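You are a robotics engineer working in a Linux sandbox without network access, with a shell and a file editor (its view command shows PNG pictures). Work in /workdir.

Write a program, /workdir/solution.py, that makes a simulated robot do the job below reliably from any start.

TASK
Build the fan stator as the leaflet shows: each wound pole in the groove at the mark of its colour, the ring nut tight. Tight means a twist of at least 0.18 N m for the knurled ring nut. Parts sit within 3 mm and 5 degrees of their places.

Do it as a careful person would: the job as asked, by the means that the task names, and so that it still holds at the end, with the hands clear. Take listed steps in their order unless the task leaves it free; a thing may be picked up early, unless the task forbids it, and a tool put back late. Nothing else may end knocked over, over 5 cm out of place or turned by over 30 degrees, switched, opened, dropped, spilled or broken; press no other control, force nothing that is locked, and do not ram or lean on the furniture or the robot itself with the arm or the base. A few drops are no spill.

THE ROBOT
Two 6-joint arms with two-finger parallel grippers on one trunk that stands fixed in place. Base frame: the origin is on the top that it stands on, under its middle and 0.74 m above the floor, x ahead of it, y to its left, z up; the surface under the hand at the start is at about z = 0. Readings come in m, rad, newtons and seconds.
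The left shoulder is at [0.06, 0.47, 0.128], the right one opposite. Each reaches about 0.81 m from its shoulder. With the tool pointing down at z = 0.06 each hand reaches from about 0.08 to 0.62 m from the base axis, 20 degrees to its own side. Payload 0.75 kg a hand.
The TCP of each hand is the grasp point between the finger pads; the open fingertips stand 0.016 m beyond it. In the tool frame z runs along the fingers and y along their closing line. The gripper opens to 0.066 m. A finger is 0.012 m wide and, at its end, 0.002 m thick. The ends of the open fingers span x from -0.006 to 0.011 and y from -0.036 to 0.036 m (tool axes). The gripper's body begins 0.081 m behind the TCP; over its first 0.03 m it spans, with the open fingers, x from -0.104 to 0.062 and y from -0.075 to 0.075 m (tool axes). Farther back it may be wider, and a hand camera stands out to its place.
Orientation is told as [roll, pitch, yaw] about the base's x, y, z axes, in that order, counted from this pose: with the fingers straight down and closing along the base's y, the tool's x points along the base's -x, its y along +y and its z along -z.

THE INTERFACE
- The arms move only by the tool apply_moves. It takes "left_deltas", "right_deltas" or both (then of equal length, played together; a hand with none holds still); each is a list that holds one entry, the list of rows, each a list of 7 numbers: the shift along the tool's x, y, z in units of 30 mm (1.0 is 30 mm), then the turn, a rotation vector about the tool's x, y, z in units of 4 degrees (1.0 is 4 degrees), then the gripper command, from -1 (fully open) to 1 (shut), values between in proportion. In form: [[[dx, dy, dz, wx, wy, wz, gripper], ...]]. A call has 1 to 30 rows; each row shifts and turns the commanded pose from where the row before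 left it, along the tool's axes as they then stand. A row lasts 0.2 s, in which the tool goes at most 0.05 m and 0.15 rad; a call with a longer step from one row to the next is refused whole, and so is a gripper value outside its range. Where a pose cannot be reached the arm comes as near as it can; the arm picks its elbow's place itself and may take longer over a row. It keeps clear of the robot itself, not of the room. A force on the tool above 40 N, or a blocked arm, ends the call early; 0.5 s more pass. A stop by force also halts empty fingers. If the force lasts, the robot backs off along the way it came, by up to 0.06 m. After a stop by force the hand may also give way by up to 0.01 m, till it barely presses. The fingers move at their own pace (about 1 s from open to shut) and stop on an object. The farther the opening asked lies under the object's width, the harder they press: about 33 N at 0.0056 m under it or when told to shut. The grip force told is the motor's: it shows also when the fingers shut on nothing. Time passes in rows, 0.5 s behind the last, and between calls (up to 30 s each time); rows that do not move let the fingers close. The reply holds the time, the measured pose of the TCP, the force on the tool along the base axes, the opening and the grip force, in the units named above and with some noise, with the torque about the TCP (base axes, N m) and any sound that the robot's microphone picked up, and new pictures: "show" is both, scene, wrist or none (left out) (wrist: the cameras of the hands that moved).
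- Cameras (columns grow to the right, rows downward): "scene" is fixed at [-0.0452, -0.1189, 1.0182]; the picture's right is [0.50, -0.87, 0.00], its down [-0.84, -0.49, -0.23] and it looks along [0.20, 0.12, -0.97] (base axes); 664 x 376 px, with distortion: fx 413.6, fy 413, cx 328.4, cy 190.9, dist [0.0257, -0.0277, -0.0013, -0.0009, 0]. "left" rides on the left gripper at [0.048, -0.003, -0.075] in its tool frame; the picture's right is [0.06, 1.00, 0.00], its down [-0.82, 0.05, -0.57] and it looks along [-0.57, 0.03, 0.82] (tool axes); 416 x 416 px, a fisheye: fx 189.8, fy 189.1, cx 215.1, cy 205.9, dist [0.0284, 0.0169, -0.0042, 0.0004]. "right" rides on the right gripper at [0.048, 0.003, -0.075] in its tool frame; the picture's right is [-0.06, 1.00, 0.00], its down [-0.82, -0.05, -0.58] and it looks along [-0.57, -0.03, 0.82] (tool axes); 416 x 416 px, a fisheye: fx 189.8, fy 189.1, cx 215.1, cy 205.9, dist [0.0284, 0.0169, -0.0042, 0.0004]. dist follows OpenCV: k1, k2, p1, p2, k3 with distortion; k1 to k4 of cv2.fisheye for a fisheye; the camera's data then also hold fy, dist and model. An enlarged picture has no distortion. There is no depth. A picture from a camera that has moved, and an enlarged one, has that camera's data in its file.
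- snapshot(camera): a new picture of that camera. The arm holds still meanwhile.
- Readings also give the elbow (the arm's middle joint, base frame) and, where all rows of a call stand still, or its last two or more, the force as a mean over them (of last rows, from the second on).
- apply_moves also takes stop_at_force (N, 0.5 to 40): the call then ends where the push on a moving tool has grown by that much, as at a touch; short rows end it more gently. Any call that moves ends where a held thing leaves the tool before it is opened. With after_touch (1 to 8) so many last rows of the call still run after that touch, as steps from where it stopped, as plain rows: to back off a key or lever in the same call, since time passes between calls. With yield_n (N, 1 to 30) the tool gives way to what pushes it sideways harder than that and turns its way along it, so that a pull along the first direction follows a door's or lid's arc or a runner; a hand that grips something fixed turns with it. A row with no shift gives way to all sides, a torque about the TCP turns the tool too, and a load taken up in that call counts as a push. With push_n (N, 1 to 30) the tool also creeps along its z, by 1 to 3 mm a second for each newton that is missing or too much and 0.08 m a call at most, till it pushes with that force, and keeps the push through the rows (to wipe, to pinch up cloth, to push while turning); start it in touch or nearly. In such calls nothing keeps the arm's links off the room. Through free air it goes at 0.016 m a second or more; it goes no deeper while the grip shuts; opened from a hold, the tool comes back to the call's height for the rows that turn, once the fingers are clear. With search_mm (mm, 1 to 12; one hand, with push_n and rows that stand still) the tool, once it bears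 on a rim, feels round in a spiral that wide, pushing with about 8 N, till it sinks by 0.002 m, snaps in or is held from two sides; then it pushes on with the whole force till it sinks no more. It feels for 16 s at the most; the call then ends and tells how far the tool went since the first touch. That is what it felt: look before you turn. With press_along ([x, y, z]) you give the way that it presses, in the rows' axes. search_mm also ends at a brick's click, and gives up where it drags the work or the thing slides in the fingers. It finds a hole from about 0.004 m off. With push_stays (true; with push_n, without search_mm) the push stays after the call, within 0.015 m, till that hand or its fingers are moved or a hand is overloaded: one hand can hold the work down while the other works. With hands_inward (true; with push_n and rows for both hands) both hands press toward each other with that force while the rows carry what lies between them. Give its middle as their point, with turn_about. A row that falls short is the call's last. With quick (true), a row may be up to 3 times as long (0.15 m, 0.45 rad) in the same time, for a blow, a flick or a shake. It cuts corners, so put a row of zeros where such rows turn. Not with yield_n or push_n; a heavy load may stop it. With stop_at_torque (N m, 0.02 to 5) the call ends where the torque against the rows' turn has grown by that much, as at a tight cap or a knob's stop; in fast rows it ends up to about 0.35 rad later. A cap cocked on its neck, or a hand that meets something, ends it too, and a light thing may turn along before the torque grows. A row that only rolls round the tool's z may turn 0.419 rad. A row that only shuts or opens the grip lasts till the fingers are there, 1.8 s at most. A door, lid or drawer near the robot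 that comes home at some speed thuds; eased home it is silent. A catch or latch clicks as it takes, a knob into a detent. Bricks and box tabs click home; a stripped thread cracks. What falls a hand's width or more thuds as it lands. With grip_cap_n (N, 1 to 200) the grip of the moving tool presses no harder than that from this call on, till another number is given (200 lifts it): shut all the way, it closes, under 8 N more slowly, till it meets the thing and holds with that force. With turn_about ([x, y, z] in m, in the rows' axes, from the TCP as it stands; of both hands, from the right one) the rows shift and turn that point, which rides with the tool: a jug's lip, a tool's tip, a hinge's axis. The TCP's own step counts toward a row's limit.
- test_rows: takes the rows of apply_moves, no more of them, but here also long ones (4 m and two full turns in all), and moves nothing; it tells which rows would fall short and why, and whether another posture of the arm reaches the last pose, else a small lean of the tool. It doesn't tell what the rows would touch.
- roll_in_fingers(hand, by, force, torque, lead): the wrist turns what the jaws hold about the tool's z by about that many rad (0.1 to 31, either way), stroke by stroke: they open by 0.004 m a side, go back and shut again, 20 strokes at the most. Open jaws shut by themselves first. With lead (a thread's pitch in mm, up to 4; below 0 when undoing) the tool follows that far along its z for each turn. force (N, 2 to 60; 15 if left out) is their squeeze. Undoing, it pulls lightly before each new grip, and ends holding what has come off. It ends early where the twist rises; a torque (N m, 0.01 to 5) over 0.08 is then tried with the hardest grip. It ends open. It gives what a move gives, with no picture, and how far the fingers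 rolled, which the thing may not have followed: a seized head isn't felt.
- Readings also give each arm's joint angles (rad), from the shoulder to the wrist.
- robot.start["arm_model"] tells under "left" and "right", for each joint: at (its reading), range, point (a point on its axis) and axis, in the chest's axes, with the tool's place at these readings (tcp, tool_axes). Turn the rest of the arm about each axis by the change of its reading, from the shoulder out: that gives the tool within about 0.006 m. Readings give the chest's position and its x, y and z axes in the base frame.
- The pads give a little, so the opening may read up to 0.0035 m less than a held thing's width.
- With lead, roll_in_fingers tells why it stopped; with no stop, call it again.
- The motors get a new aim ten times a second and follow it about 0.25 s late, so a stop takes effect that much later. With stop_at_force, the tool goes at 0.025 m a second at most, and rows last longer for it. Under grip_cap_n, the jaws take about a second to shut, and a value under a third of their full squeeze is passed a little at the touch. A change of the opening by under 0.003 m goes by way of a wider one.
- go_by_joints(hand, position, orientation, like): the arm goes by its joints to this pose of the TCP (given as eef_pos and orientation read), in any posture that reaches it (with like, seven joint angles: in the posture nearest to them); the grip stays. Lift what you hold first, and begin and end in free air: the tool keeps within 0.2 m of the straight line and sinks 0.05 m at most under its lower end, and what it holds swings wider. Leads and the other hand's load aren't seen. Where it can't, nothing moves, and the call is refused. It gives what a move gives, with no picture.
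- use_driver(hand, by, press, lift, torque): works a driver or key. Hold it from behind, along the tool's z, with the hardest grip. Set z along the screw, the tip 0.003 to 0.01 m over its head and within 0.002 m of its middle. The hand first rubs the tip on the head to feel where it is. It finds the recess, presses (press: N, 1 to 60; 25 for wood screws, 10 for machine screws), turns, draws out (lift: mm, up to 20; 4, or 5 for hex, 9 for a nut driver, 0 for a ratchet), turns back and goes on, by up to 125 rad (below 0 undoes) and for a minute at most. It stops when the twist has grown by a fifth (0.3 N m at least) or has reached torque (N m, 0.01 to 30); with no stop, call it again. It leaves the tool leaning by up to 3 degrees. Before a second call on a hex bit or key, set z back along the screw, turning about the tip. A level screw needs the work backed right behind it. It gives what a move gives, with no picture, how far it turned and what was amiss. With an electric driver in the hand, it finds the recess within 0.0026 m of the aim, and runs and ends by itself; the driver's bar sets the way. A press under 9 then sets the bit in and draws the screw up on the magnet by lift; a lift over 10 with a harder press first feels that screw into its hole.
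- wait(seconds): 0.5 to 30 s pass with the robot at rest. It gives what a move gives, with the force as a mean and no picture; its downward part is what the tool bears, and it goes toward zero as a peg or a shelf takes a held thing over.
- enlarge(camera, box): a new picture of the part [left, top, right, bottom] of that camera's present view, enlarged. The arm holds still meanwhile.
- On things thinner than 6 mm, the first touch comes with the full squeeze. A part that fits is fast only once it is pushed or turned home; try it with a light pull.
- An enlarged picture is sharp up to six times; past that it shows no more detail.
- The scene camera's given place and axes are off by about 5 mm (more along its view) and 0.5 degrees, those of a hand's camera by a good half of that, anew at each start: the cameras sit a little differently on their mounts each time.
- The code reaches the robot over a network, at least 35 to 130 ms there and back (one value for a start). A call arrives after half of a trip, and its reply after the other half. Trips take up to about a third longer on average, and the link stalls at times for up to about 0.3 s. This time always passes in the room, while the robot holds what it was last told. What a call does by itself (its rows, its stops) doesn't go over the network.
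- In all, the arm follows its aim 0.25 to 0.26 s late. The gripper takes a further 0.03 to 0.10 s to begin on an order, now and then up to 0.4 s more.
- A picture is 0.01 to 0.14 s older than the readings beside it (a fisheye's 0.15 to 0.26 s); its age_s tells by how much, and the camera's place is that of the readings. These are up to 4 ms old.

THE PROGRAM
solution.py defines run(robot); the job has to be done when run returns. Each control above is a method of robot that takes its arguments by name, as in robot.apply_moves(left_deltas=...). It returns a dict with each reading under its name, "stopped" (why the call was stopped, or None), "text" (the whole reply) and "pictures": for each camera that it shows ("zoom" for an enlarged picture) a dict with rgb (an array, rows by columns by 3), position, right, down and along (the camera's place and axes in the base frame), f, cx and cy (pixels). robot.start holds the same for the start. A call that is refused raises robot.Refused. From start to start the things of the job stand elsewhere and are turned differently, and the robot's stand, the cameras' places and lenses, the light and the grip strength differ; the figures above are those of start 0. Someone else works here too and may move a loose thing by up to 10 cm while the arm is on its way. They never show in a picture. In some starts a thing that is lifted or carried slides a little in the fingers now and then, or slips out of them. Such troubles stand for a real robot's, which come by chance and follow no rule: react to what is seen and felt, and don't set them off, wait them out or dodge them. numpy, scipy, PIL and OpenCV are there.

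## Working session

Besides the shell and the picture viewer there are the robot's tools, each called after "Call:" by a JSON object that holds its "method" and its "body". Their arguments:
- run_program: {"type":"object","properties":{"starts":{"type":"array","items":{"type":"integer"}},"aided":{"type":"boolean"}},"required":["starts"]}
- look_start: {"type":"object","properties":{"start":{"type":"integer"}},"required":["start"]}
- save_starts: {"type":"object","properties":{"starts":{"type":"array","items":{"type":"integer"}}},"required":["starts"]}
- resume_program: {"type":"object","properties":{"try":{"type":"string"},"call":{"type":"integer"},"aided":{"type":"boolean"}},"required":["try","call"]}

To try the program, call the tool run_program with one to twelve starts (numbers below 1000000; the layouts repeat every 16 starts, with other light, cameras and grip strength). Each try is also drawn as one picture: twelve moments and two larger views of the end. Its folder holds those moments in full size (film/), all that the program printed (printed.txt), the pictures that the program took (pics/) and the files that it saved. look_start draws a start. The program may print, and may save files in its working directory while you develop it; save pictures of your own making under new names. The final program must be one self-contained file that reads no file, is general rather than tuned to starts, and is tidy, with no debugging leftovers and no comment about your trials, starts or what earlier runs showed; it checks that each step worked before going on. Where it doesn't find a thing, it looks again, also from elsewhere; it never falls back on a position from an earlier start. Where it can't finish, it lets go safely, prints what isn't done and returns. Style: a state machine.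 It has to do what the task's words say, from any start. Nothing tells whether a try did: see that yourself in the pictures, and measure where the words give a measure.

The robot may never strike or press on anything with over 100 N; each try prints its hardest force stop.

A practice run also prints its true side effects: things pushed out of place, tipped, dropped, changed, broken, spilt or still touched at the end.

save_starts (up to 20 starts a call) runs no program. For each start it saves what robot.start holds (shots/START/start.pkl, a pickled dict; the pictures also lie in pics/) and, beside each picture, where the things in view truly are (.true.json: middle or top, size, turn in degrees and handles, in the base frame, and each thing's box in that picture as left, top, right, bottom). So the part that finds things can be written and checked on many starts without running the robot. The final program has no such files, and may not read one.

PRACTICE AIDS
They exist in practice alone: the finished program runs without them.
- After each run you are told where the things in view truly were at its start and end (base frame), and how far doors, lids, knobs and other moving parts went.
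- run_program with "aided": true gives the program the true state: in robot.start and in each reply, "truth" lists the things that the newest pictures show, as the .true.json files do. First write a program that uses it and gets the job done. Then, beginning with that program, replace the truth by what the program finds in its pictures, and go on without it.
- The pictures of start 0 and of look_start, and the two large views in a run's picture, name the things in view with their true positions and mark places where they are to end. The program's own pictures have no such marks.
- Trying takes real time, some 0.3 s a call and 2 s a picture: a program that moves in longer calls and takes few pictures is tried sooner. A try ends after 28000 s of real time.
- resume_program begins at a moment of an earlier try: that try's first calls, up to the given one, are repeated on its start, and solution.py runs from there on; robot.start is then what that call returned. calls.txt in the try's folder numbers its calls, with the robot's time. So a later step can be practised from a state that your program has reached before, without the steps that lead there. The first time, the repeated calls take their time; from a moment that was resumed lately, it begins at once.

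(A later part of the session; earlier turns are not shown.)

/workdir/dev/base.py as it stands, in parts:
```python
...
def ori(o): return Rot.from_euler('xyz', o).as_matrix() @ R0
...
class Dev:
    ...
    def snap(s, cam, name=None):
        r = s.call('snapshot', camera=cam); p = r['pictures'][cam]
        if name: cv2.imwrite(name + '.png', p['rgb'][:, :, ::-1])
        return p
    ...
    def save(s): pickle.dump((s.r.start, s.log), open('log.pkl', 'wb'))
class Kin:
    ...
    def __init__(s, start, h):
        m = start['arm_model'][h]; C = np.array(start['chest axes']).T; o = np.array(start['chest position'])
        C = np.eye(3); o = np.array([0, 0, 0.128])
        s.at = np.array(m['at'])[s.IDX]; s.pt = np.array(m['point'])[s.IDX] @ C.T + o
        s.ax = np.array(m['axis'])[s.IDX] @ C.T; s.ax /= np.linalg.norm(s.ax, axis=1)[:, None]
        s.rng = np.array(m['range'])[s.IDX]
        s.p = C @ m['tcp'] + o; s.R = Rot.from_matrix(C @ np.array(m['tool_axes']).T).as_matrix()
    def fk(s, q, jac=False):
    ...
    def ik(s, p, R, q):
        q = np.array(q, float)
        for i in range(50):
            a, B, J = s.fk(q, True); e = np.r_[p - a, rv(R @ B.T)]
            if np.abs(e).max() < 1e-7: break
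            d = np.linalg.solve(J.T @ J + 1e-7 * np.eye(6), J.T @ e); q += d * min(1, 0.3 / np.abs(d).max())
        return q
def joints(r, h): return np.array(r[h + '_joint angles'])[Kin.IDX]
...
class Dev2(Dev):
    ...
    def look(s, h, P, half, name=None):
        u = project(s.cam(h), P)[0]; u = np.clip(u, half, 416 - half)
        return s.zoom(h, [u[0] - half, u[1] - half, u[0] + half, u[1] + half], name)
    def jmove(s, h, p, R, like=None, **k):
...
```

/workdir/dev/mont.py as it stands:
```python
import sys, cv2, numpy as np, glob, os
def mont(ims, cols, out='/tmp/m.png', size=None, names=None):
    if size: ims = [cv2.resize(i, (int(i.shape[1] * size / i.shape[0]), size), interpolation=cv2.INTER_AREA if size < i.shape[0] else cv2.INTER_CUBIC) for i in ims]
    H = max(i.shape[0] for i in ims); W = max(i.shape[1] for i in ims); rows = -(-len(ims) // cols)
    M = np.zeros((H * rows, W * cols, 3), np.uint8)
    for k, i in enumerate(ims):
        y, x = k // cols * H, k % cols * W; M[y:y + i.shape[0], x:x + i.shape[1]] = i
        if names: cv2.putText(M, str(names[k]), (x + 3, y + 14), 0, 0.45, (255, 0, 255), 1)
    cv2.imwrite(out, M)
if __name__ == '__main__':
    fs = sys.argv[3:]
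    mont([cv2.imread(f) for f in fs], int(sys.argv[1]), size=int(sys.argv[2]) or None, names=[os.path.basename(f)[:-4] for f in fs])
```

View /tmp/m.png

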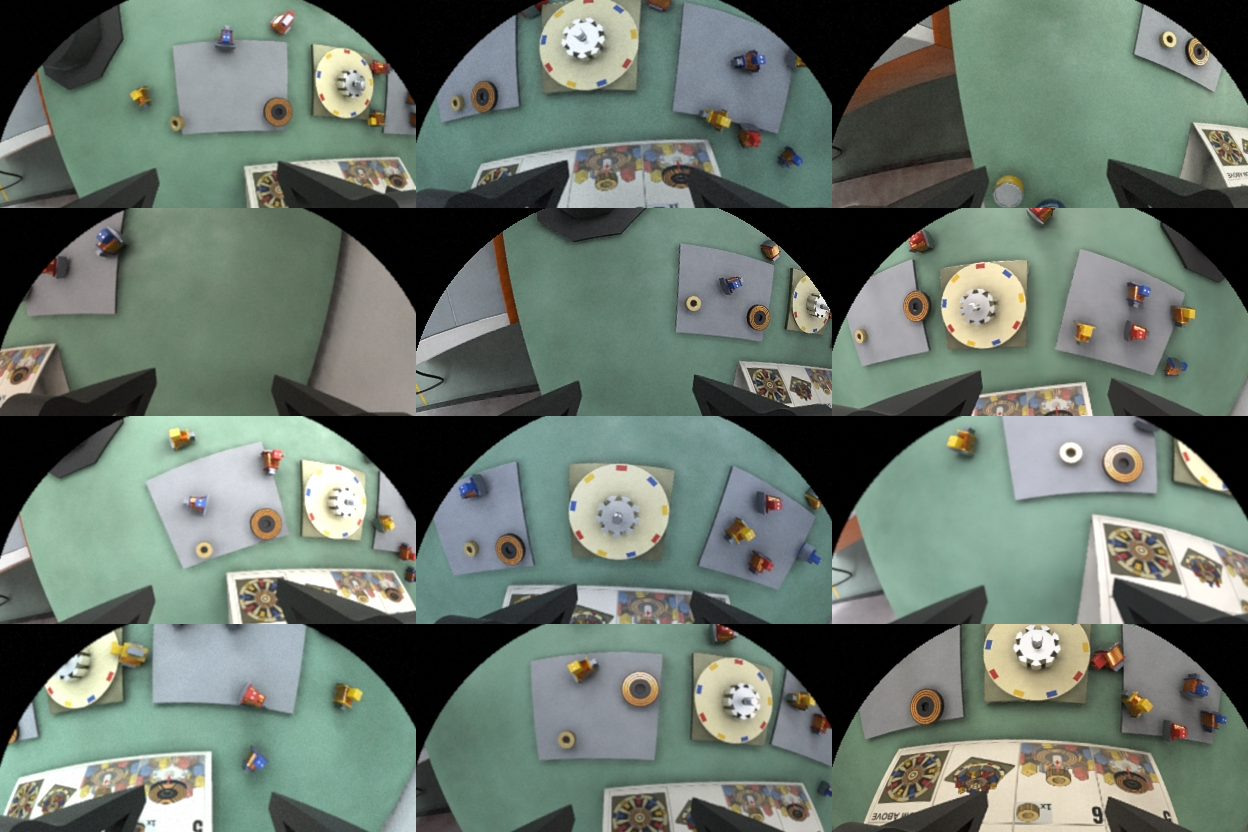

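```bash
cd /workdir
cat > solution.py <<'EOF'
import sys; sys.path.insert(0, '/workdir/dev')
from base import *
BODY = np.array([[x, y, z] for x in (-.115, -.03, .062) for y in (-.075, 0, .075) for z in (-.081, -.14)] + [[0, y, .016] for y in (-.036, .036)])
def run(robot):
    d = Dev2(robot); rng = np.random.default_rng(1); T = {}
    def note():
        for t in d.last.get('truth', []): T[(t['name'], tuple(t['centre']))] = t
    def safe(h, q):
        K = d.k[h]; p, R = K.fk(q); P = p + BODY @ R.T
        if (q < K.rng[:, 0] + .05).any() or (q > K.rng[:, 1] - .05).any(): return False
        if h == 'left' and .47 + (-.3 * np.sin(q[1]) + .045) * np.sin(q[0]) + .06 * abs(np.cos(q[0])) > hub[1] + .605: return False
        if P[:, 2].min() < .075 or (np.hypot(P[:, 0] + .02, P[:, 1]) < .09).any(): return False
        if ((P[:, 0] > hub[0] + .08 + .42 * P[:, 2]) & (abs(P[:, 1] - hub[1]) < .28) & (P[:, 2] < .3)).any(): return False
        return True
    def goto(h, p, R):
        K = d.k[h]; q0 = K.ik(*d.cmd[h], joints(d.last, h)); q1 = K.ik(np.array(p), R, q0); q1[5] = (q1[5] + np.pi) % (2 * np.pi) - np.pi
        if np.linalg.norm(K.fk(q1)[0] - p) > 1e-4 or not all(safe(h, q0 + (q1 - q0) * s) for s in np.linspace(0.15, 1, 10)): return False
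        return d.jmove(h, p, R)
    try:
        note()
        for h, s in (('left', 1), ('right', -1)):
            d.jmove(h, [.30, .5 * (d.cmd[h][0][1] + s * .42), .22], ori([0, 0, 0])); d.jmove(h, [.36, s * .42, .2], ori([0, 0, 0]))
        for c in ('scene', 'left', 'right'): d.snap(c); note()
        hub = np.array([t for t in T.values() if 'hub' in t['name']][0]['centre'])
        for h, s in (('left', 1), ('right', -1)):
            n = 0; goto(h, [.3, s * .2, .2], ori([0, 0, 0]))
            for i in range(3000):
                p = np.array([rng.uniform(.08, .36), s * rng.uniform(-.08, .33), rng.uniform(.1, .26)])
                R = ori([rng.normal() * .25, rng.normal() * .3, rng.uniform(-np.pi, np.pi)])
                o, A, _ = d.mount[h]; v = R.T @ (hub - p) - o; u = A @ v; dist = np.linalg.norm(v)
                if dist > .33 or np.linalg.norm(u[:2]) > .95 * u[2] or u[1] > -.15 * u[2]: continue
                if goto(h, p, R):
                    d.look(h, hub, min(100, 190 * (.08 / dist + .09))); d.log[-1][1]['what'] = 'hub'; n += 1
                    if n == 18: break
            goto(h, [.3, s * .2, .2], ori([0, 0, 0]))
            for t in list(T.values()):
                c = np.array(t['centre'])
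                if not any(k in t['name'] for k in ('wound', 'connection', 'nut')) or s * (c[1] - hub[1]) < 0: continue
                for i in range(300):
                    R = ori([rng.normal() * .15, rng.normal() * .3, rng.uniform(-np.pi, np.pi)])
                    p = c + R @ [rng.uniform(0, .04), 0, -rng.uniform(.08, .11)]
                    if goto(h, p, R):
                        d.look(h, c, 55); d.log[-1][1]['what'] = t; break
            goto(h, [.3, s * .2, .2], ori([0, 0, 0])); d.snap(h)
            d.jmove(h, [.36, s * .42, .2], ori([0, 0, 0]))
    finally:
        d.save()
EOF
```

```text
(no output)
```

Call:
{"method": "run_program", "body": {"starts": [0,1,8,9,15], "aided": true}}

```text
start 0: the program crashed; ended at 244 s after 100 calls; force stops 0; side effects: none; picture: runs/007_start0/film.png
truly, at the start (base frame, m): red wound pole middle [0.272, 0.266, 0.031], turned 179.0 degrees; yellow wound pole middle [0.098, 0.335, 0.012], turned 88.0 degrees; blue wound pole middle [0.146, -0.185, 0.031], turned -11.0 degrees; red wound pole middle [0.175, 0.122, 0.023], turned -91.0 degrees; yellow wound pole middle [0.228, -0.345, 0.023], turned -160.0 degrees; blue wound pole middle [0.27, 0.354, 0.031], turned 3.0 degrees; red wound pole middle [0.112, -0.08, 0.019], turned -129.0 degrees; yellow wound pole middle [0.283, 0.128, 0.015], turned 3.0 degrees; blue wound pole middle [0.22, 0.239, 0.031], turned 9.0 degrees; connection ring middle [0.282, -0.102, 0.013], turned -109.0 degrees; knurled ring nut middle [0.287, -0.289, 0.013], turned -158.0 degrees; stator leaflet middle [0.48, 0.044, 0.133], turned -88.0 degrees; stator hub stand middle [0.22, 0.04, 0.034], turned -90.0 degrees; ring board middle [0.232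, -0.181, 0.004], turned -92.0 degrees; pole board middle [0.228, 0.264, 0.004], turned -87.0 degrees
truly, at the end (base frame, m): red wound pole middle [0.272, 0.266, 0.031], turned 179.0 degrees; yellow wound pole middle [0.098, 0.335, 0.012], turned 88.0 degrees; blue wound pole middle [0.146, -0.185, 0.031], turned -11.0 degrees; red wound pole middle [0.175, 0.122, 0.023], turned -91.0 degrees; yellow wound pole middle [0.228, -0.345, 0.023], turned -160.0 degrees; blue wound pole middle [0.27, 0.354, 0.031], turned 3.0 degrees; red wound pole middle [0.112, -0.08, 0.019], turned -129.0 degrees; yellow wound pole middle [0.283, 0.128, 0.015], turned 3.0 degrees; blue wound pole middle [0.22, 0.239, 0.031], turned 9.0 degrees; connection ring middle [0.282, -0.102, 0.013], turned -109.0 degrees; knurled ring nut middle [0.287, -0.289, 0.013], turned -158.0 degrees; ring board middle [0.232, -0.181, 0.004], turned -92.0 degrees; stator hub stand middle [0.22, 0.04, 0.034], turned -90.0 degrees; pole board middle [0.228, 0.264, 0.004], turned -87.0 degrees; varnish tin middle [0.59, 0.57, 0.06], turned -78.0 degrees; stator leaflet middle [0.48, 0.044, 0.133], turned -88.0 degrees
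Traceback (most recent call last):
  File "solution.py", line 32, in run
    if goto(h, p, R):
       ~~~~^^^^^^^^^
  File "solution.py", line 18, in goto
    return d.jmove(h, p, R)
           ~~~~~~~^^^^^^^^^
  File "/workdir/dev/base.py", line 109, in jmove
    r = s.call('apply_moves', **{h + '_deltas': [[[float(x) for x in q] for q in rows[i:i + 30]]]}, **k)
  File "/workdir/dev/base.py", line 15, in call
    t = time.time(); r = getattr(s.r, name)(**k)
                         ~~~~~~~~~~~~~~~~~~^^^^^
Refused: row 1 steps farther than a row can; nothing moved

start 1: the program crashed; ended at 114 s after 51 calls; force stops 0; side effects: none; picture: runs/007_start1/film.png
truly, at the start (base frame, m): red wound pole middle [0.338, 0.292, 0.025], turned -178.0 degrees; yellow wound pole middle [0.186, 0.365, 0.031], turned -89.0 degrees; blue wound pole middle [0.091, -0.156, 0.023], turned 48.0 degrees; red wound pole middle [0.142, 0.129, 0.019], turned -19.0 degrees; yellow wound pole middle [0.164, -0.342, 0.023], turned 75.0 degrees; blue wound pole middle [0.361, 0.4, 0.023], turned 140.0 degrees; red wound pole middle [0.138, -0.043, 0.012], turned 15.0 degrees; yellow wound pole middle [0.316, 0.222, 0.031], turned 80.0 degrees; blue wound pole middle [0.222, 0.262, 0.031], turned 109.0 degrees; connection ring middle [0.278, -0.14, 0.013], turned -7.0 degrees; knurled ring nut middle [0.276, -0.207, 0.015], turned -166.0 degrees; stator leaflet middle [0.474, 0.031, 0.133], turned -83.0 degrees; stator hub stand middle [0.22, 0.04, 0.034], turned -90.0 degrees; ring board middle [0.22, -0.175, 0.004], turned -90.0 degrees; pole board middle [0.233, 0.266, 0.004], turned -91.0 degrees; grease tin middle [0.61, -0.46, 0.03], turned -78.0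 degrees
truly, at the end (base frame, m): red wound pole middle [0.338, 0.292, 0.025], turned -178.0 degrees; yellow wound pole middle [0.186, 0.365, 0.031], turned -89.0 degrees; blue wound pole middle [0.091, -0.156, 0.023], turned 48.0 degrees; red wound pole middle [0.142, 0.129, 0.019], turned -19.0 degrees; yellow wound pole middle [0.164, -0.342, 0.023], turned 75.0 degrees; blue wound pole middle [0.361, 0.4, 0.023], turned 140.0 degrees; red wound pole middle [0.138, -0.043, 0.012], turned 15.0 degrees; yellow wound pole middle [0.316, 0.222, 0.031], turned 80.0 degrees; blue wound pole middle [0.222, 0.262, 0.031], turned 109.0 degrees; connection ring middle [0.278, -0.14, 0.013], turned -7.0 degrees; knurled ring nut middle [0.276, -0.207, 0.015], turned -166.0 degrees; pole board middle [0.233, 0.266, 0.004], turned -91.0 degrees; stator hub stand middle [0.22, 0.04, 0.034], turned -90.0 degrees; flux tin middle [0.54, -0.54, 0.018], turned -78.0 degrees; grease tin middle [0.61, -0.46, 0.03], turned -78.0 degrees; stator leaflet middle [0.474, 0.031, 0.133], turned -83.0 degrees
Traceback (most recent call last):
  File "solution.py", line 42, in run
    if goto(h, p, R):
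       ~~~~^^^^^^^^^
  File "solution.py", line 18, in goto
    return d.jmove(h, p, R)
           ~~~~~~~^^^^^^^^^
  File "/workdir/dev/base.py", line 109, in jmove
    r = s.call('apply_moves', **{h + '_deltas': [[[float(x) for x in q] for q in rows[i:i + 30]]]}, **k)
  File "/workdir/dev/base.py", line 15, in call
    t = time.time(); r = getattr(s.r, name)(**k)
                         ~~~~~~~~~~~~~~~~~~^^^^^
Refused: row 1 steps farther than a row can; nothing moved

start 8: the program crashed; ended at 248 s after 104 calls; force stops 0; side effects: none; picture: runs/007_start8/film.png
truly, at the start (base frame, m): red wound pole middle [0.272, 0.265, 0.031], turned -175.0 degrees; yellow wound pole middle [-0.016, 0.282, 0.023], turned 72.0 degrees; blue wound pole middle [0.153, -0.16, 0.031], turned 34.0 degrees; red wound pole middle [0.112, 0.193, 0.019], turned -56.0 degrees; yellow wound pole middle [0.219, -0.313, 0.023], turned -30.0 degrees; blue wound pole middle [0.23, 0.353, 0.031], turned 77.0 degrees; red wound pole middle [0.203, -0.072, 0.031], turned -9.0 degrees; yellow wound pole middle [0.262, 0.167, 0.031], turned 105.0 degrees; blue wound pole middle [0.21, 0.253, 0.031], turned -90.0 degrees; connection ring middle [0.275, -0.107, 0.013], turned 1.0 degrees; knurled ring nut middle [0.263, -0.175, 0.015], turned 13.0 degrees; stator leaflet middle [0.469, 0.048, 0.133], turned -97.0 degrees; ring board middle [0.231, -0.158, 0.004], turned -88.0 degrees; stator hub stand middle [0.22, 0.04, 0.034], turned -90.0 degrees; pole board middle [0.228, 0.258, 0.004], turned -81.0 degrees; grease tin middle [0.61, -0.46, 0.03], turned -78.0 degrees
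truly, at the end (base frame, m): red wound pole middle [0.272, 0.265, 0.031], turned -175.0 degrees; yellow wound pole middle [-0.016, 0.282, 0.023], turned 72.0 degrees; blue wound pole middle [0.153, -0.16, 0.031], turned 34.0 degrees; red wound pole middle [0.112, 0.193, 0.019], turned -56.0 degrees; yellow wound pole middle [0.219, -0.313, 0.023], turned -30.0 degrees; blue wound pole middle [0.23, 0.353, 0.031], turned 77.0 degrees; red wound pole middle [0.203, -0.072, 0.031], turned -9.0 degrees; yellow wound pole middle [0.262, 0.167, 0.031], turned 105.0 degrees; blue wound pole middle [0.21, 0.253, 0.031], turned -90.0 degrees; connection ring middle [0.275, -0.107, 0.013], turned 1.0 degrees; knurled ring nut middle [0.263, -0.175, 0.015], turned 13.0 degrees; ring board middle [0.231, -0.158, 0.004], turned -88.0 degrees; stator hub stand middle [0.22, 0.04, 0.034], turned -90.0 degrees; pole board middle [0.228, 0.258, 0.004], turned -81.0 degrees; stator leaflet middle [0.469, 0.048, 0.133], turned -97.0 degrees; varnish tin middle [0.59, 0.57, 0.06], turned -78.0 degrees
Traceback (most recent call last):
  File "solution.py", line 32, in run
    if goto(h, p, R):
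       ~~~~^^^^^^^^^
  File "solution.py", line 18, in goto
    return d.jmove(h, p, R)
           ~~~~~~~^^^^^^^^^
  File "/workdir/dev/base.py", line 109, in jmove
    r = s.call('apply_moves', **{h + '_deltas': [[[float(x) for x in q] for q in rows[i:i + 30]]]}, **k)
  File "/workdir/dev/base.py", line 15, in call
    t = time.time(); r = getattr(s.r, name)(**k)
                         ~~~~~~~~~~~~~~~~~~^^^^^
Refused: row 1 steps farther than a row can; nothing moved

start 9: the program crashed; ended at 116 s after 54 calls; force stops 0; side effects: none; picture: runs/007_start9/film.png
truly, at the start (base frame, m): red wound pole middle [0.283, 0.34, 0.031], turned -109.0 degrees; yellow wound pole middle [0.25, 0.477, 0.023], turned 169.0 degrees; blue wound pole middle [0.105, -0.121, 0.012], turned -61.0 degrees; red wound pole middle [0.172, 0.236, 0.031], turned 175.0 degrees; yellow wound pole middle [0.025, -0.12, 0.023], turned 122.0 degrees; blue wound pole middle [0.375, 0.353, 0.023], turned 147.0 degrees; red wound pole middle [0.202, -0.027, 0.031], turned -69.0 degrees; yellow wound pole middle [0.223, 0.175, 0.025], turned -100.0 degrees; blue wound pole middle [0.171, 0.303, 0.031], turned -179.0 degrees; connection ring middle [0.294, -0.097, 0.013], turned -52.0 degrees; knurled ring nut middle [0.274, -0.205, 0.015], turned 23.0 degrees; pole board middle [0.211, 0.303, 0.004], turned -90.0 degrees; ring board middle [0.234, -0.122, 0.004], turned -92.0 degrees; stator leaflet middle [0.48, 0.088, 0.133], turned -86.0 degrees; stator hub stand middle [0.22, 0.09, 0.034], turned -90.0 degrees; varnish tin middle [0.59, 0.62, 0.06], turned -78.0 degrees
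truly, at the end (base frame, m): red wound pole middle [0.283, 0.34, 0.031], turned -109.0 degrees; yellow wound pole middle [0.25, 0.477, 0.023], turned 169.0 degrees; blue wound pole middle [0.105, -0.121, 0.012], turned -61.0 degrees; red wound pole middle [0.172, 0.236, 0.031], turned 175.0 degrees; yellow wound pole middle [0.025, -0.12, 0.023], turned 122.0 degrees; blue wound pole middle [0.375, 0.353, 0.023], turned 147.0 degrees; red wound pole middle [0.202, -0.027, 0.031], turned -69.0 degrees; yellow wound pole middle [0.223, 0.175, 0.025], turned -100.0 degrees; blue wound pole middle [0.171, 0.303, 0.031], turned -179.0 degrees; connection ring middle [0.294, -0.097, 0.013], turned -52.0 degrees; knurled ring nut middle [0.274, -0.205, 0.015], turned 23.0 degrees; pole board middle [0.211, 0.303, 0.004], turned -90.0 degrees; flux tin middle [0.54, -0.49, 0.018], turned -78.0 degrees; grease tin middle [0.61, -0.41, 0.03], turned -78.0 degrees; ring board middle [0.234, -0.122, 0.004], turned -92.0 degrees; varnish tin middle [0.59, 0.62, 0.06], turned -78.0 degrees
Traceback (most recent call last):
  File "solution.py", line 42, in run
    if goto(h, p, R):
       ~~~~^^^^^^^^^
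  File "solution.py", line 18, in goto
    return d.jmove(h, p, R)
           ~~~~~~~^^^^^^^^^
  File "/workdir/dev/base.py", line 109, in jmove
    r = s.call('apply_moves', **{h + '_deltas': [[[float(x) for x in q] for q in rows[i:i + 30]]]}, **k)
  File "/workdir/dev/base.py", line 15, in call
    t = time.time(); r = getattr(s.r, name)(**k)
                         ~~~~~~~~~~~~~~~~~~^^^^^
Refused: row 1 steps farther than a row can; nothing moved

start 15: the program crashed; ended at 129 s after 48 calls; force stops 0; side effects: none; picture: runs/007_start15/film.png
truly, at the start (base frame, m): red wound pole middle [0.359, 0.193, 0.026], turned -172.0 degrees; yellow wound pole middle [0.302, 0.311, 0.031], turned -88.0 degrees; blue wound pole middle [0.13, -0.217, 0.023], turned -26.0 degrees; red wound pole middle [0.223, 0.145, 0.031], turned -15.0 degrees; yellow wound pole middle [0.197, -0.247, 0.031], turned -79.0 degrees; blue wound pole middle [0.476, 0.28, 0.023], turned -43.0 degrees; red wound pole middle [0.191, -0.131, 0.031], turned -70.0 degrees; yellow wound pole middle [0.291, 0.117, 0.031], turned 31.0 degrees; blue wound pole middle [0.227, 0.273, 0.031], turned 18.0 degrees; connection ring middle [0.33, -0.184, 0.013], turned 55.0 degrees; knurled ring nut middle [0.323, -0.304, 0.015], turned 168.0 degrees; stator hub stand middle [0.27, -0.01, 0.034], turned -90.0 degrees; ring board middle [0.277, -0.21, 0.004], turned -87.0 degrees; pole board middle [0.264, 0.221, 0.004], turned -111.0 degrees; stator leaflet middle [0.538, -0.014, 0.133], turned -98.0 degrees
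truly, at the end (base frame, m): red wound pole middle [0.359, 0.193, 0.026], turned -172.0 degrees; yellow wound pole middle [0.302, 0.311, 0.031], turned -88.0 degrees; blue wound pole middle [0.13, -0.217, 0.023], turned -26.0 degrees; red wound pole middle [0.223, 0.145, 0.031], turned -15.0 degrees; yellow wound pole middle [0.197, -0.247, 0.031], turned -79.0 degrees; blue wound pole middle [0.476, 0.28, 0.023], turned -43.0 degrees; red wound pole middle [0.191, -0.131, 0.031], turned -70.0 degrees; yellow wound pole middle [0.291, 0.117, 0.031], turned 31.0 degrees; blue wound pole middle [0.227, 0.273, 0.031], turned 18.0 degrees; connection ring middle [0.33, -0.184, 0.013], turned 55.0 degrees; knurled ring nut middle [0.323, -0.304, 0.015], turned 168.0 degrees; pole board middle [0.264, 0.221, 0.004], turned -111.0 degrees; stator hub stand middle [0.27, -0.01, 0.034], turned -90.0 degrees; ring board middle [0.277, -0.21, 0.004], turned -87.0 degrees; stator leaflet middle [0.538, -0.014, 0.133], turned -98.0 degrees; flux tin middle [0.59, -0.59, 0.018], turned -78.0 degrees
Traceback (most recent call last):
  File "solution.py", line 32, in run
    if goto(h, p, R):
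       ~~~~^^^^^^^^^
  File "solution.py", line 18, in goto
    return d.jmove(h, p, R)
           ~~~~~~~^^^^^^^^^
  File "/workdir/dev/base.py", line 109, in jmove
    r = s.call('apply_moves', **{h + '_deltas': [[[float(x) for x in q] for q in rows[i:i + 30]]]}, **k)
  File "/workdir/dev/base.py", line 15, in call
    t = time.time(); r = getattr(s.r, name)(**k)
                         ~~~~~~~~~~~~~~~~~~^^^^^
Refused: row 1 steps farther than a row can; nothing moved
```

```bash
cd /workdir/runs; ls; grep -h -i "stopped\|range" 00[7-9]*/log.txt 01*/log.txt | cut -c1-300
```

```text
002_start13
003_start13
004_start3
005_start3
006_start3
007_start0
007_start1
007_start15
007_start8
007_start9grep: 01*/log.txt: No such file or directory
```

```bash
mkdir -p /workdir/src && cd /workdir/src && cat > a_geometry.py <<'EOF'
import cv2
import numpy as np
from scipy.optimize import least_squares
from scipy.spatial import ConvexHull
from scipy.spatial.transform import Rotation

MM = 0.001
DEG = np.pi / 180
X, Y, Z = np.eye(3)
TOOL_DOWN = np.diag([-1.0, 1.0, -1.0])


# ---------------------------------------------------------------- poses

def turn(vector):
    return cv2.Rodrigues(np.asarray(vector, float))[0]


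def turn_vector(matrix):
    return Rotation.from_matrix(matrix).as_rotvec()


def pose(rotation=np.eye(3), position=(0, 0, 0)):
    out = np.eye(4)
    out[:3, :3], out[:3, 3] = rotation, position
    return out


def shift(vector):
    return pose(position=vector)


def inverse(frame):
    return pose(frame[:3, :3].T, -frame[:3, :3].T @ frame[:3, 3])


def apply(frame, points):
    return np.asarray(points) @ frame[:3, :3].T + frame[:3, 3]


def nudged(frame, step, pivot=(0, 0, 0)):
    """The frame shifted by step[:3] and turned by step[3:] about its own point pivot."""
    rotation = turn(step[3:]) @ frame[:3, :3]
    return pose(rotation, apply(frame, pivot) + step[:3] - rotation @ pivot)


def difference(goal, frame, pivot=(0, 0, 0)):
    """The step for which nudged(frame, step, pivot) is the goal."""
    return np.r_[apply(goal, pivot) - apply(frame, pivot), turn_vector(goal[:3, :3] @ frame[:3, :3].T)]


def norm(vectors):
    return np.linalg.norm(vectors, axis=-1)


def unit(vectors):
    return vectors / np.maximum(norm(vectors), 1e-12)[..., None]


def heading(angle):
    return np.array([np.cos(angle), np.sin(angle), 0.0])


def wrapped(angle):
    return (angle + np.pi) % (2 * np.pi) - np.pi


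def swing(start, end):
    """The smallest rotation that takes one direction to another."""
    axis = np.cross(start, end)
    return turn(unit(axis) * np.arctan2(norm(axis), start @ end))


def tool_down(yaw, position):
    return pose(turn(Z * yaw) @ TOOL_DOWN, position)
EOF
cat > b_shapes.py <<'EOF'
# ---------------------------------------------------------------- shapes of the parts

NOTHING, STEEL, PLASTIC, COPPER, CREAM, RED, YELLOW, BLUE, BLACK, BRASS = range(10)


class Shape:
    """A union of convex solids, each given by its corners in mm and its material."""

    def __init__(self, solids, spacing=0.8):
        planes, owners, edges = [], [], []
        for index, (corners, _) in enumerate(solids):
            hull = ConvexHull(np.asarray(corners, float))
            faces = np.unique(hull.equations.round(5), axis=0)
            planes.append(faces)
            owners += [index] * len(faces)
            for i, j in ((i, j) for i, near in enumerate(hull.neighbors) for j in near if i < j):
                first, second = hull.equations[[i, j], :3]
                if first @ second < 0.99999:
                    a, b = hull.points[np.intersect1d(hull.simplices[i], hull.simplices[j])]
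                    count = max(1, round(norm(b - a) / spacing))
                    edges += [np.r_[(a + (b - a) * (k + 0.5) / count) * MM, unit(b - a), first, second, index]
                              for k in range(count)]
        planes, edges = np.vstack(planes), np.array(edges)
        self.normals, self.offsets = planes[:, :3].astype(np.float32), planes[:, 3] * MM
        self.first_plane = np.searchsorted(owners, np.arange(len(solids)))
        self.materials = np.array([material for _, material in solids])
        self.solids = [np.asarray(corners, float) * MM for corners, _ in solids]
        self.corners = np.vstack(self.solids)
        self.centre = (self.corners.min(0) + self.corners.max(0)) / 2
        self.points, self.tangents, self.left, self.right = np.split(edges[:, :12], 4, axis=1)
        self.owners = edges[:, 12].astype(int)

    def cast(self, eye, directions):
        """Distance to the first solid along each ray from the eye, and that solid's number or -1."""
        slope = self.normals @ directions.T.astype(np.float32)
        slope[slope == 0] = 1e-9
        reach = -(self.normals @ eye + self.offsets).astype(np.float32)[:, None] / slope
        entries, exits = np.where(slope < 0, reach, 0), np.where(slope > 0, reach, 9)
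        distance, solid = np.full(len(directions), 9.0), np.full(len(directions), -1)
        for index, (a, b) in enumerate(zip(self.first_plane, np.r_[self.first_plane[1:], len(slope)])):
            entry = entries[a:b].max(0)
            hit = (entry < exits[a:b].min(0)) & (entry < distance)
            distance[hit], solid[hit] = entry[hit], index
        return distance, solid

    def material_of(self, solid):
        return np.where(solid < 0, NOTHING, self.materials[solid])

    def outline(self, eye, wanted):
        """Edge points seen from the eye: place, direction across, material behind and ahead."""
        sight = unit(self.points - eye)
        front_left, front_right = (sight * self.left).sum(1) < 0, (sight * self.right).sum(1) < 0
        sharp = (self.left * self.right).sum(1) < 0.6
        across = np.cross(sight, self.tangents)
        chosen = wanted & ((front_left ^ front_right) | (front_left & front_right & sharp)) & (norm(across) > 0.2)
        points, across, owners = self.points[chosen], unit(across[chosen]), self.owners[chosen]
        depth = norm(points - eye)
        (d0, s0), (d1, s1) = (self.cast(eye, unit(points + side * across - eye)) for side in (-0.15 * MM, 0.15 * MM))
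        m0, m1 = self.material_of(s0), self.material_of(s1)
        seen = (np.minimum(d0, d1) > depth - 1.2 * MM) & ((s0 == owners) | (s1 == owners))
        crease = (m0 == STEEL) & ((s0 == s1) | (np.abs(d0 - d1) > 3 * MM))
        keep = seen & ((m0 != m1) | crease)
        return points[keep], across[keep], m0[keep], m1[keep]


def prism(polygon, bottom, top):
    return np.array([(x, y, z) for z in (bottom, top) for x, y in polygon], float)


def mirrored(half):
    return list(half) + [(x, -y) for x, y in half]


def circle(radius, count=32):
    return [radius * heading(2 * np.pi * k / count)[:2] for k in range(count)]


def block(near, far, half_width, bottom, top, bevel=0.0):
    corners = prism(mirrored([(near, half_width), (far, half_width)]), bottom, top)
    inward = np.sign(corners.mean(0) - corners) * bevel
    return np.vstack([corners + inward * (1 - axis) for axis in (X, Y, Z)]) if bevel else corners


def winding(x, half_width, bottom, top, radius):
    arc = [(radius * np.cos(a), radius * np.sin(a)) for a in np.linspace(0, np.pi / 2, 4)]
    return [(x, side * (half_width - radius + dy), z)
            for dy, dz in arc for side in (1, -1) for z in (top - radius + dz, bottom + radius - dz)]


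# The hub's frame stands on the bench under the shaft; its x points at a red mark.
GROOVES = 9
PITCH = 2 * np.pi / GROOVES
MARKS = (RED, YELLOW, BLUE)
PLATE_TOP, DISC_TOP, HUB_TOP, SHAFT_TOP = 12 * MM, 18 * MM, 43 * MM, 68 * MM
MARK_RADIUS = 64.25 * MM


def hub_solids():
    corner = np.tan(PITCH / 2)
    flank = np.array([(20.15, 4.97, 0), (26.0, 3.11, 0), (26.0, 26.0 * corner, 0)])
    tooth = np.vstack([flank, flank[:2] * (1, -1, 1) @ turn(Z * PITCH).T])[:, :2]
    turns = [turn(Z * PITCH * k).T for k in range(GROOVES)]
    core = [(np.array([20.15, 20.15 * corner, 0]) @ t)[:2] for t in turns]
    return ([(prism(circle(69.05, 48), 12, 18), CREAM), (prism(core, 18, 43), STEEL),
             (np.vstack([prism(circle(5.95, 16), 43, 67), prism(circle(5.03, 16), 43, 68)]), STEEL)]
            + [(prism(tooth, 18, 43) @ t, STEEL) for t in turns]
            + [(block(59.7, 68.8, 7, 17.9, 18.1) @ t, MARKS[k % 3]) for k, t in enumerate(turns)])


# A pole's frame is that of the hub turned to its groove and raised to the disc: x runs from dovetail to shoe.
def pole_solids():
    return [(prism(mirrored([(20.5, 4.5), (26.6, 2.45)]), 5, 25), STEEL),
            (block(26.6, 29.2, 5, 5, 25), STEEL),
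            (block(29.2, 31.5, 8.9, 0, 29.6, 0.45), PLASTIC),
            (winding(31.5, 7.7, 2, 28, 2.5) + winding(52.2, 12.5, 2, 28, 2.5), COPPER),
            (block(52.2, 54.4, 14, 0, 29.6, 0.45), PLASTIC),
            (block(40.4, 54.4, 5.8, 27.8, 45, 0.45), PLASTIC),
            (prism(mirrored([(54.4, 17), (56.3, 17), (58.0, 9), (58.7, 2)]), 5, 25), STEEL)]
EOF
cat > c_camera.py <<'EOF'
# ---------------------------------------------------------------- pictures

TABLE_TINT = np.array([0.79, 1.0, 0.88])
COLOUR = {NOTHING: (0.0, 0.0), STEEL: (0.0, 0.0), BLACK: (0.0, 0.0), CREAM: (0.03, 0.09), BRASS: (0.06, 0.17),
          COPPER: (0.22, 0.16), RED: (0.40, 0.0), YELLOW: (0.10, 0.30), BLUE: (-0.11, -0.22)}


class View:
    """One picture, white-balanced, with its lens and the camera's frame."""

    def __init__(self, picture, gains, frame):
        self.rgb = np.asarray(picture["rgb"], np.float32) * np.float32(gains)
        self.frame = frame
        self.focus = np.array([picture["f"], picture.get("fy", picture["f"])])
        self.middle = np.array([picture["cx"], picture["cy"]])
        self.model, self.dist = picture.get("model"), np.array(picture.get("dist", ()), float)
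        self.size = np.array(self.rgb.shape[1::-1])
        smooth = cv2.GaussianBlur(self.rgb, (0, 0), 0.7)
        red, green, blue = cv2.split(smooth)
        total = red + green + blue + 20
        self.chroma = cv2.merge([(red - green) / total, (green - blue) / total])
        self.light = np.log(smooth + 15)

    def pixels(self, points):
        """Where points, given in the camera's frame, show in the picture."""
        if self.model == "fisheye":
            radius = norm(points[..., :2])
            angle = np.arctan2(radius, points[..., 2])
            bent = angle * np.polyval(np.r_[self.dist[::-1], 1], angle ** 2)
            flat = points[..., :2] * (bent / np.maximum(radius, 1e-9))[..., None]
        else:
            flat = points[..., :2] / np.maximum(points[..., 2:], 1e-4)
            if self.model == "radial":
                square = np.minimum((flat ** 2).sum(-1, keepdims=True), 1.5)
                flat = flat * (1 + self.dist[0] * square + self.dist[1] * square ** 2)
        return flat * self.focus + self.middle

    def project(self, points):
        return self.pixels(apply(inverse(self.frame), points))

    def inside(self, pixels, margin=0):
        return ((pixels >= margin) & (pixels <= self.size - 1 - margin)).all(-1)

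    def rays(self, pixels):
        """Directions in the camera's frame for pixels of an enlarged picture."""
        flat = (pixels - self.middle) / self.focus
        return unit(np.concatenate([flat, np.ones_like(flat[..., :1])], -1))


def sample(image, pixels):
    return cv2.remap(image, pixels.astype(np.float32), None, cv2.INTER_LINEAR, borderMode=cv2.BORDER_REPLICATE)


def camera_frame(picture):
    axes = np.array([picture["right"], picture["down"], picture["along"]]).T
    return pose(Rotation.from_matrix(axes).as_matrix(), picture["position"])


def white_balance(picture):
    """Channel gains that give the green bench its own tint."""
    rgb = np.asarray(picture["rgb"], float).reshape(-1, 3)
    bench = rgb[(rgb[:, 1] > 1.12 * rgb[:, 0]) & (rgb[:, 1] > 1.02 * rgb[:, 2]) & (rgb[:, 1] > 40) & (rgb[:, 1] < 230)]
    return TABLE_TINT / np.median(bench / bench[:, 1:2], axis=0) if len(bench) > 2000 else np.ones(3)


class Fit:
    """Lays a shape's edges over those of an enlarged picture; poses are in the camera's frame."""

    def __init__(self, view, shape, colour=RED, screens=()):
        self.view, self.shape, self.screens = view, shape, screens
        self.tints = np.array([COLOUR[colour if m == PLASTIC else m] for m in range(len(COLOUR) + 1)], np.float32)

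    def edges(self, frame):
        """Visible edge points with their pixels, normals and expected change of tint."""
        view, shape = self.view, self.shape
        wanted = view.inside(view.pixels(apply(frame, shape.points)), 3)
        points, across, behind, ahead = shape.outline(inverse(frame)[:3, 3], wanted)
        placed = apply(frame, points)
        free = np.ones(len(points), bool)
        for screen, place in self.screens:
            for side in (-0.5 * MM, 0.5 * MM):
                rays = unit(apply(frame, points + side * across)) @ place[:3, :3]
                free &= screen.cast(inverse(place)[:3, 3], rays)[0] > norm(placed) + 0.5 * MM
        pixels = view.pixels(placed)
        along = np.cross(unit(placed), across @ frame[:3, :3].T)
        normals = unit(view.pixels(placed + 1e-4 * along) - pixels)[:, ::-1] * (1, -1)
        normals *= np.sign(((view.pixels(apply(frame, points + 1e-4 * across)) - pixels) * normals).sum(1))[:, None]
        return points[free], pixels[free], normals[free], (self.tints[ahead] - self.tints[behind])[free]

    def response(self, pixels, normals, change, offsets, width):
        """How well the picture shows each edge at each offset along its normal, about 1 for a clear one."""
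        steps = np.arange(offsets[0] - width, offsets[-1] + width + 0.01, 0.5)
        line = pixels[:, None] + normals[:, None] * steps[:, None]
        aside = normals[:, None, ::-1] * (1.2, -1.2)
        count = round(2 * width)

        def contrast(image):
            total = np.cumsum(sum(sample(image, line + k * aside) for k in (-1, 0, 1)) / 3, axis=1)
            total = np.concatenate([0 * total[:, :1], total], axis=1)
            ahead = total[:, 2 * count + 1:] - total[:, count + 1:-count]
            return (ahead - total[:, count:-count - 1] + total[:, :-2 * count - 1]) / count

        size = norm(change)
        tinted = (contrast(self.view.chroma) * unit(change)[:, None]).sum(2) / np.maximum(size, 0.05)[:, None]
        plain = norm(contrast(self.view.light)) / 0.5
        return np.where(size[:, None] > 0.12, np.maximum(tinted, 0), plain)

    def slide(self, frame, reach):
        """The pose moved across the picture, by at most reach, to where most edges agree."""
        points, pixels, normals, change = self.edges(frame)
        if len(points) < 20:
            return frame
        every = slice(None, None, max(1, len(points) // 350))
        pixels, normals, change = pixels[every], normals[every], change[every]
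        centre = apply(frame, points.mean(0))
        span = reach * self.view.focus[0] / centre[2]
        grid = np.linspace(-span, span, 2 * int(min(span / 1.5, 15)) + 3)
        moves = np.stack(np.meshgrid(grid, grid), -1).reshape(-1, 2)
        width = max(1.5, grid[1] - grid[0])
        at, half = pixels[:, None] + moves, normals[:, None] * width
        size = norm(change)[:, None]
        tinted = ((sample(self.view.chroma, at + half) - sample(self.view.chroma, at - half)) * change[:, None]).sum(2)
        plain = norm(sample(self.view.light, at + half) - sample(self.view.light, at - half)) / 0.5
        score = np.where(size > 0.12, tinted / np.maximum(size, 0.05) ** 2, plain).clip(0, 0.8).mean(0)
        move = moves[np.argmax(score * (1 - 0.05 * (norm(moves) / span) ** 2))]
        return shift(np.r_[move * centre[2] / self.view.focus, 0]) @ frame

    def refine(self, frame, reaches=(6, 4, 2.5, 2, 1.5), slack=(0.01, 0.2)):
        """Robust least squares on the edges; slack says how far (m, rad) the first guess may be off."""
        first, centre = frame, self.shape.centre
        prior = np.repeat(1 / np.array(slack), 3) * 3
        self.quality, self.count = 0.0, 0
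        for reach in reaches:
            points, pixels, normals, change = self.edges(frame)
            if len(points) < 20:
                return frame
            offsets = np.arange(-2 * reach - 1, 2 * reach + 1.01) / 2
            response = self.response(pixels, normals, change, offsets, 1.0 if reach < 2.2 else min(reach / 2 // 0.5 * 0.5 + 0.5, 3))
            best = 1 + np.argmax((np.sqrt(response) * np.exp(-0.25 * (offsets / reach) ** 2))[:, 1:-1], axis=1)
            before, peak, after = (response[np.arange(len(best)), best + k] for k in (-1, 0, 1))
            found = offsets[best] + np.clip(0.25 * (before - after) / np.minimum(before - 2 * peak + after, -1e-6), -0.5, 0.5)
            strength = np.clip((peak - 0.06) / 0.3, 0, 1) * (peak >= np.maximum(before, after))
            targets = pixels + normals * found[:, None]
            for _ in range(4):
                placed = apply(frame, points)
                miss = ((targets - self.view.pixels(placed)) * normals).sum(1)
                pull = np.c_[normals, -(normals * placed[:, :2]).sum(1) / placed[:, 2]] * self.view.focus[0] / placed[:, 2:]
                jacobian = np.c_[pull, np.cross(placed - apply(frame, centre), pull)]
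                weight = strength / (1 + (miss / (0.3 * reach)) ** 2)
                weighted = jacobian.T * weight
                step = np.linalg.solve(weighted @ jacobian + np.diag(prior ** 2),
                                       weighted @ miss + prior ** 2 * difference(first, frame, centre))
                frame = nudged(frame, step, centre)
            self.quality, self.count = np.mean(strength * (np.abs(miss) < 1.0)), len(points)
        return frame
EOF
cat > /workdir/dev/lib.py <<'EOF'
import glob, pickle, sys, os, time
for _f in sorted(glob.glob('/workdir/src/[a-y]_*.py')):
    exec(compile(open(_f).read(), _f, 'exec'))
sys.path.insert(0, '/workdir/dev')
from mont import mont
np.set_printoptions(suppress=True, linewidth=200, precision=2)
def overlay(fit, frame, k=1.5, im=None, col=(255, 255, 0), crop=False):
    if im is None: im = cv2.resize((255 * (fit.view.rgb.clip(0, 255) / 255) ** 0.8).astype(np.uint8)[:, :, ::-1], None, fx=k, fy=k, interpolation=cv2.INTER_CUBIC)
    U = fit.edges(frame)[1]
    for u in U:
        x, y = np.round((u + .5) * k - .5).astype(int); im[y:y + 1, x:x + 1] = col
    if crop and len(U):
        c = ((U.min(0) + U.max(0)) / 2 * k); r = (U.max(0) - U.min(0)).max() * k / 2 + 12
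        im = cv2.getRectSubPix(im, (int(2 * r), int(2 * r)), tuple(np.round(c) + .5 * (1 - int(2 * r) % 2)))
    return im
EOF
cat > /workdir/dev/cal1.py <<'EOF'
from lib import *
import base
HUB=Shape(hub_solids(),1.5)
def marks(view, frame):
    obj=[];img=[]
    M=np.array([heading(PITCH*k)*MARK_RADIUS+Z*DISC_TOP for k in range(9)]); u=view.pixels(apply(frame,M)); B=[]
    for c in MARKS:
        t=np.array(COLOUR[c]); m=(view.chroma@t/(t@t)>0.6)&(norm(view.chroma-t*(view.chroma@t/(t@t))[...,None])<0.07)
        n,l,st,ce=cv2.connectedComponentsWithStats(m.astype(np.uint8)); B.append(ce[1:][st[1:,4]>15])
    best=(0,)
    for k in range(9):
        for b in B[k%3]:
            d=b-u[k]
            if norm(d)>70: continue
            D=[norm(B[j%3]-u[j]-d) if len(B[j%3]) else np.array([99]) for j in range(9)]; sc=sum(max(0,16-x.min()) for x in D)
            if sc>best[0]: best=(sc,[(j,B[j%3][D[j].argmin()]) for j in range(9) if D[j].min()<16])
    if not best[0] or len(best[1])<5: return None
    k=[x[0] for x in best[1]]; U=np.array([x[1] for x in best[1]])
    r=least_squares(lambda d:np.r_[(view.pixels(apply(nudged(frame,d),M[k]))-U).ravel(),d*[30,30,30,8,8,8]],np.zeros(6),loss='soft_l1',x_scale=.01)
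    return nudged(frame,r.x)
out={}; ims=[]
for run in sorted(glob.glob('/workdir/runs/007*')):
    s,l=pickle.load(open(run+'/log.pkl','rb')); hub=[t['centre'] for n,a,r,_,_ in l for t in r['truth'] if 'hub' in t['name']][0]
    H=pose(turn(Z*np.pi),[hub[0],hub[1],0]); G={h:white_balance(s['pictures'][h]) for h in ('left','right')}; obs=[]
    for n,a,r,t,c in l:
        if n=='apply_moves': last=r
        if a.get('what')=='hub':
            h=a['camera']; pic=r['pictures']['zoom']; v=View(pic,G[h],camera_frame(pic)); f=marks(v,inverse(v.frame)@H)
            if f is None: print('no marks'); continue
            F=Fit(v,HUB); t0=time.time(); f=F.refine(f); dt=time.time()-t0
            T=pose(base.ori(last[h+'_orientation']),last[h+'_eef_pos'])
            if F.quality>0.4: obs.append((h,base.joints(last,h),T,v.frame,f,F.quality,base.Kin(s,h).ik(*c[h],base.joints(last,h))))
            else: print('bad',F.quality)
            ims.append(overlay(F,f,1))
    print(run,len(obs),np.round([o[5] for o in obs],2).min(),dt); out[run]=(s['arm_model'],H,obs,{k:s[k] for k in ('chest axes','chest position','arm_model')})
pickle.dump(out,open('/tmp/cal.pkl','wb')); mont(ims[3:60:10],3)
EOF
cd /workdir/dev && python3 cal1.py
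```

```text
bad 0.38955486
bad 0.361524
bad 0.30027157
bad 0.36913022
bad 0.34326968
bad 0.312615
bad 0.2965473
/workdir/runs/007_start0 25 0.44 0.09194135665893555
bad 0.39719832
bad 0.27923766
bad 0.3591145
bad 0.3729703
/workdir/runs/007_start1 14 0.41 0.07662200927734375
bad 0.33256993
/workdir/runs/007_start15 14 0.43 0.08005499839782715
no marks
no marks
no marks
no marks
no marks
no marks
no marks
no marks
no marks
no marks
no marks
no marks
no marks
no marks
no marks
bad 0.31925315
bad 0.26017776
no marks
no marks
bad 0.294317
bad 0.26082706
bad 0.3402315
bad 0.22571845
/workdir/runs/007_start8 10 0.42 0.07706427574157715
bad 0.3207631
bad 0.31393126
bad 0.34784472
no marks
/workdir/runs/007_start9 14 0.4 0.07194399833679199
```

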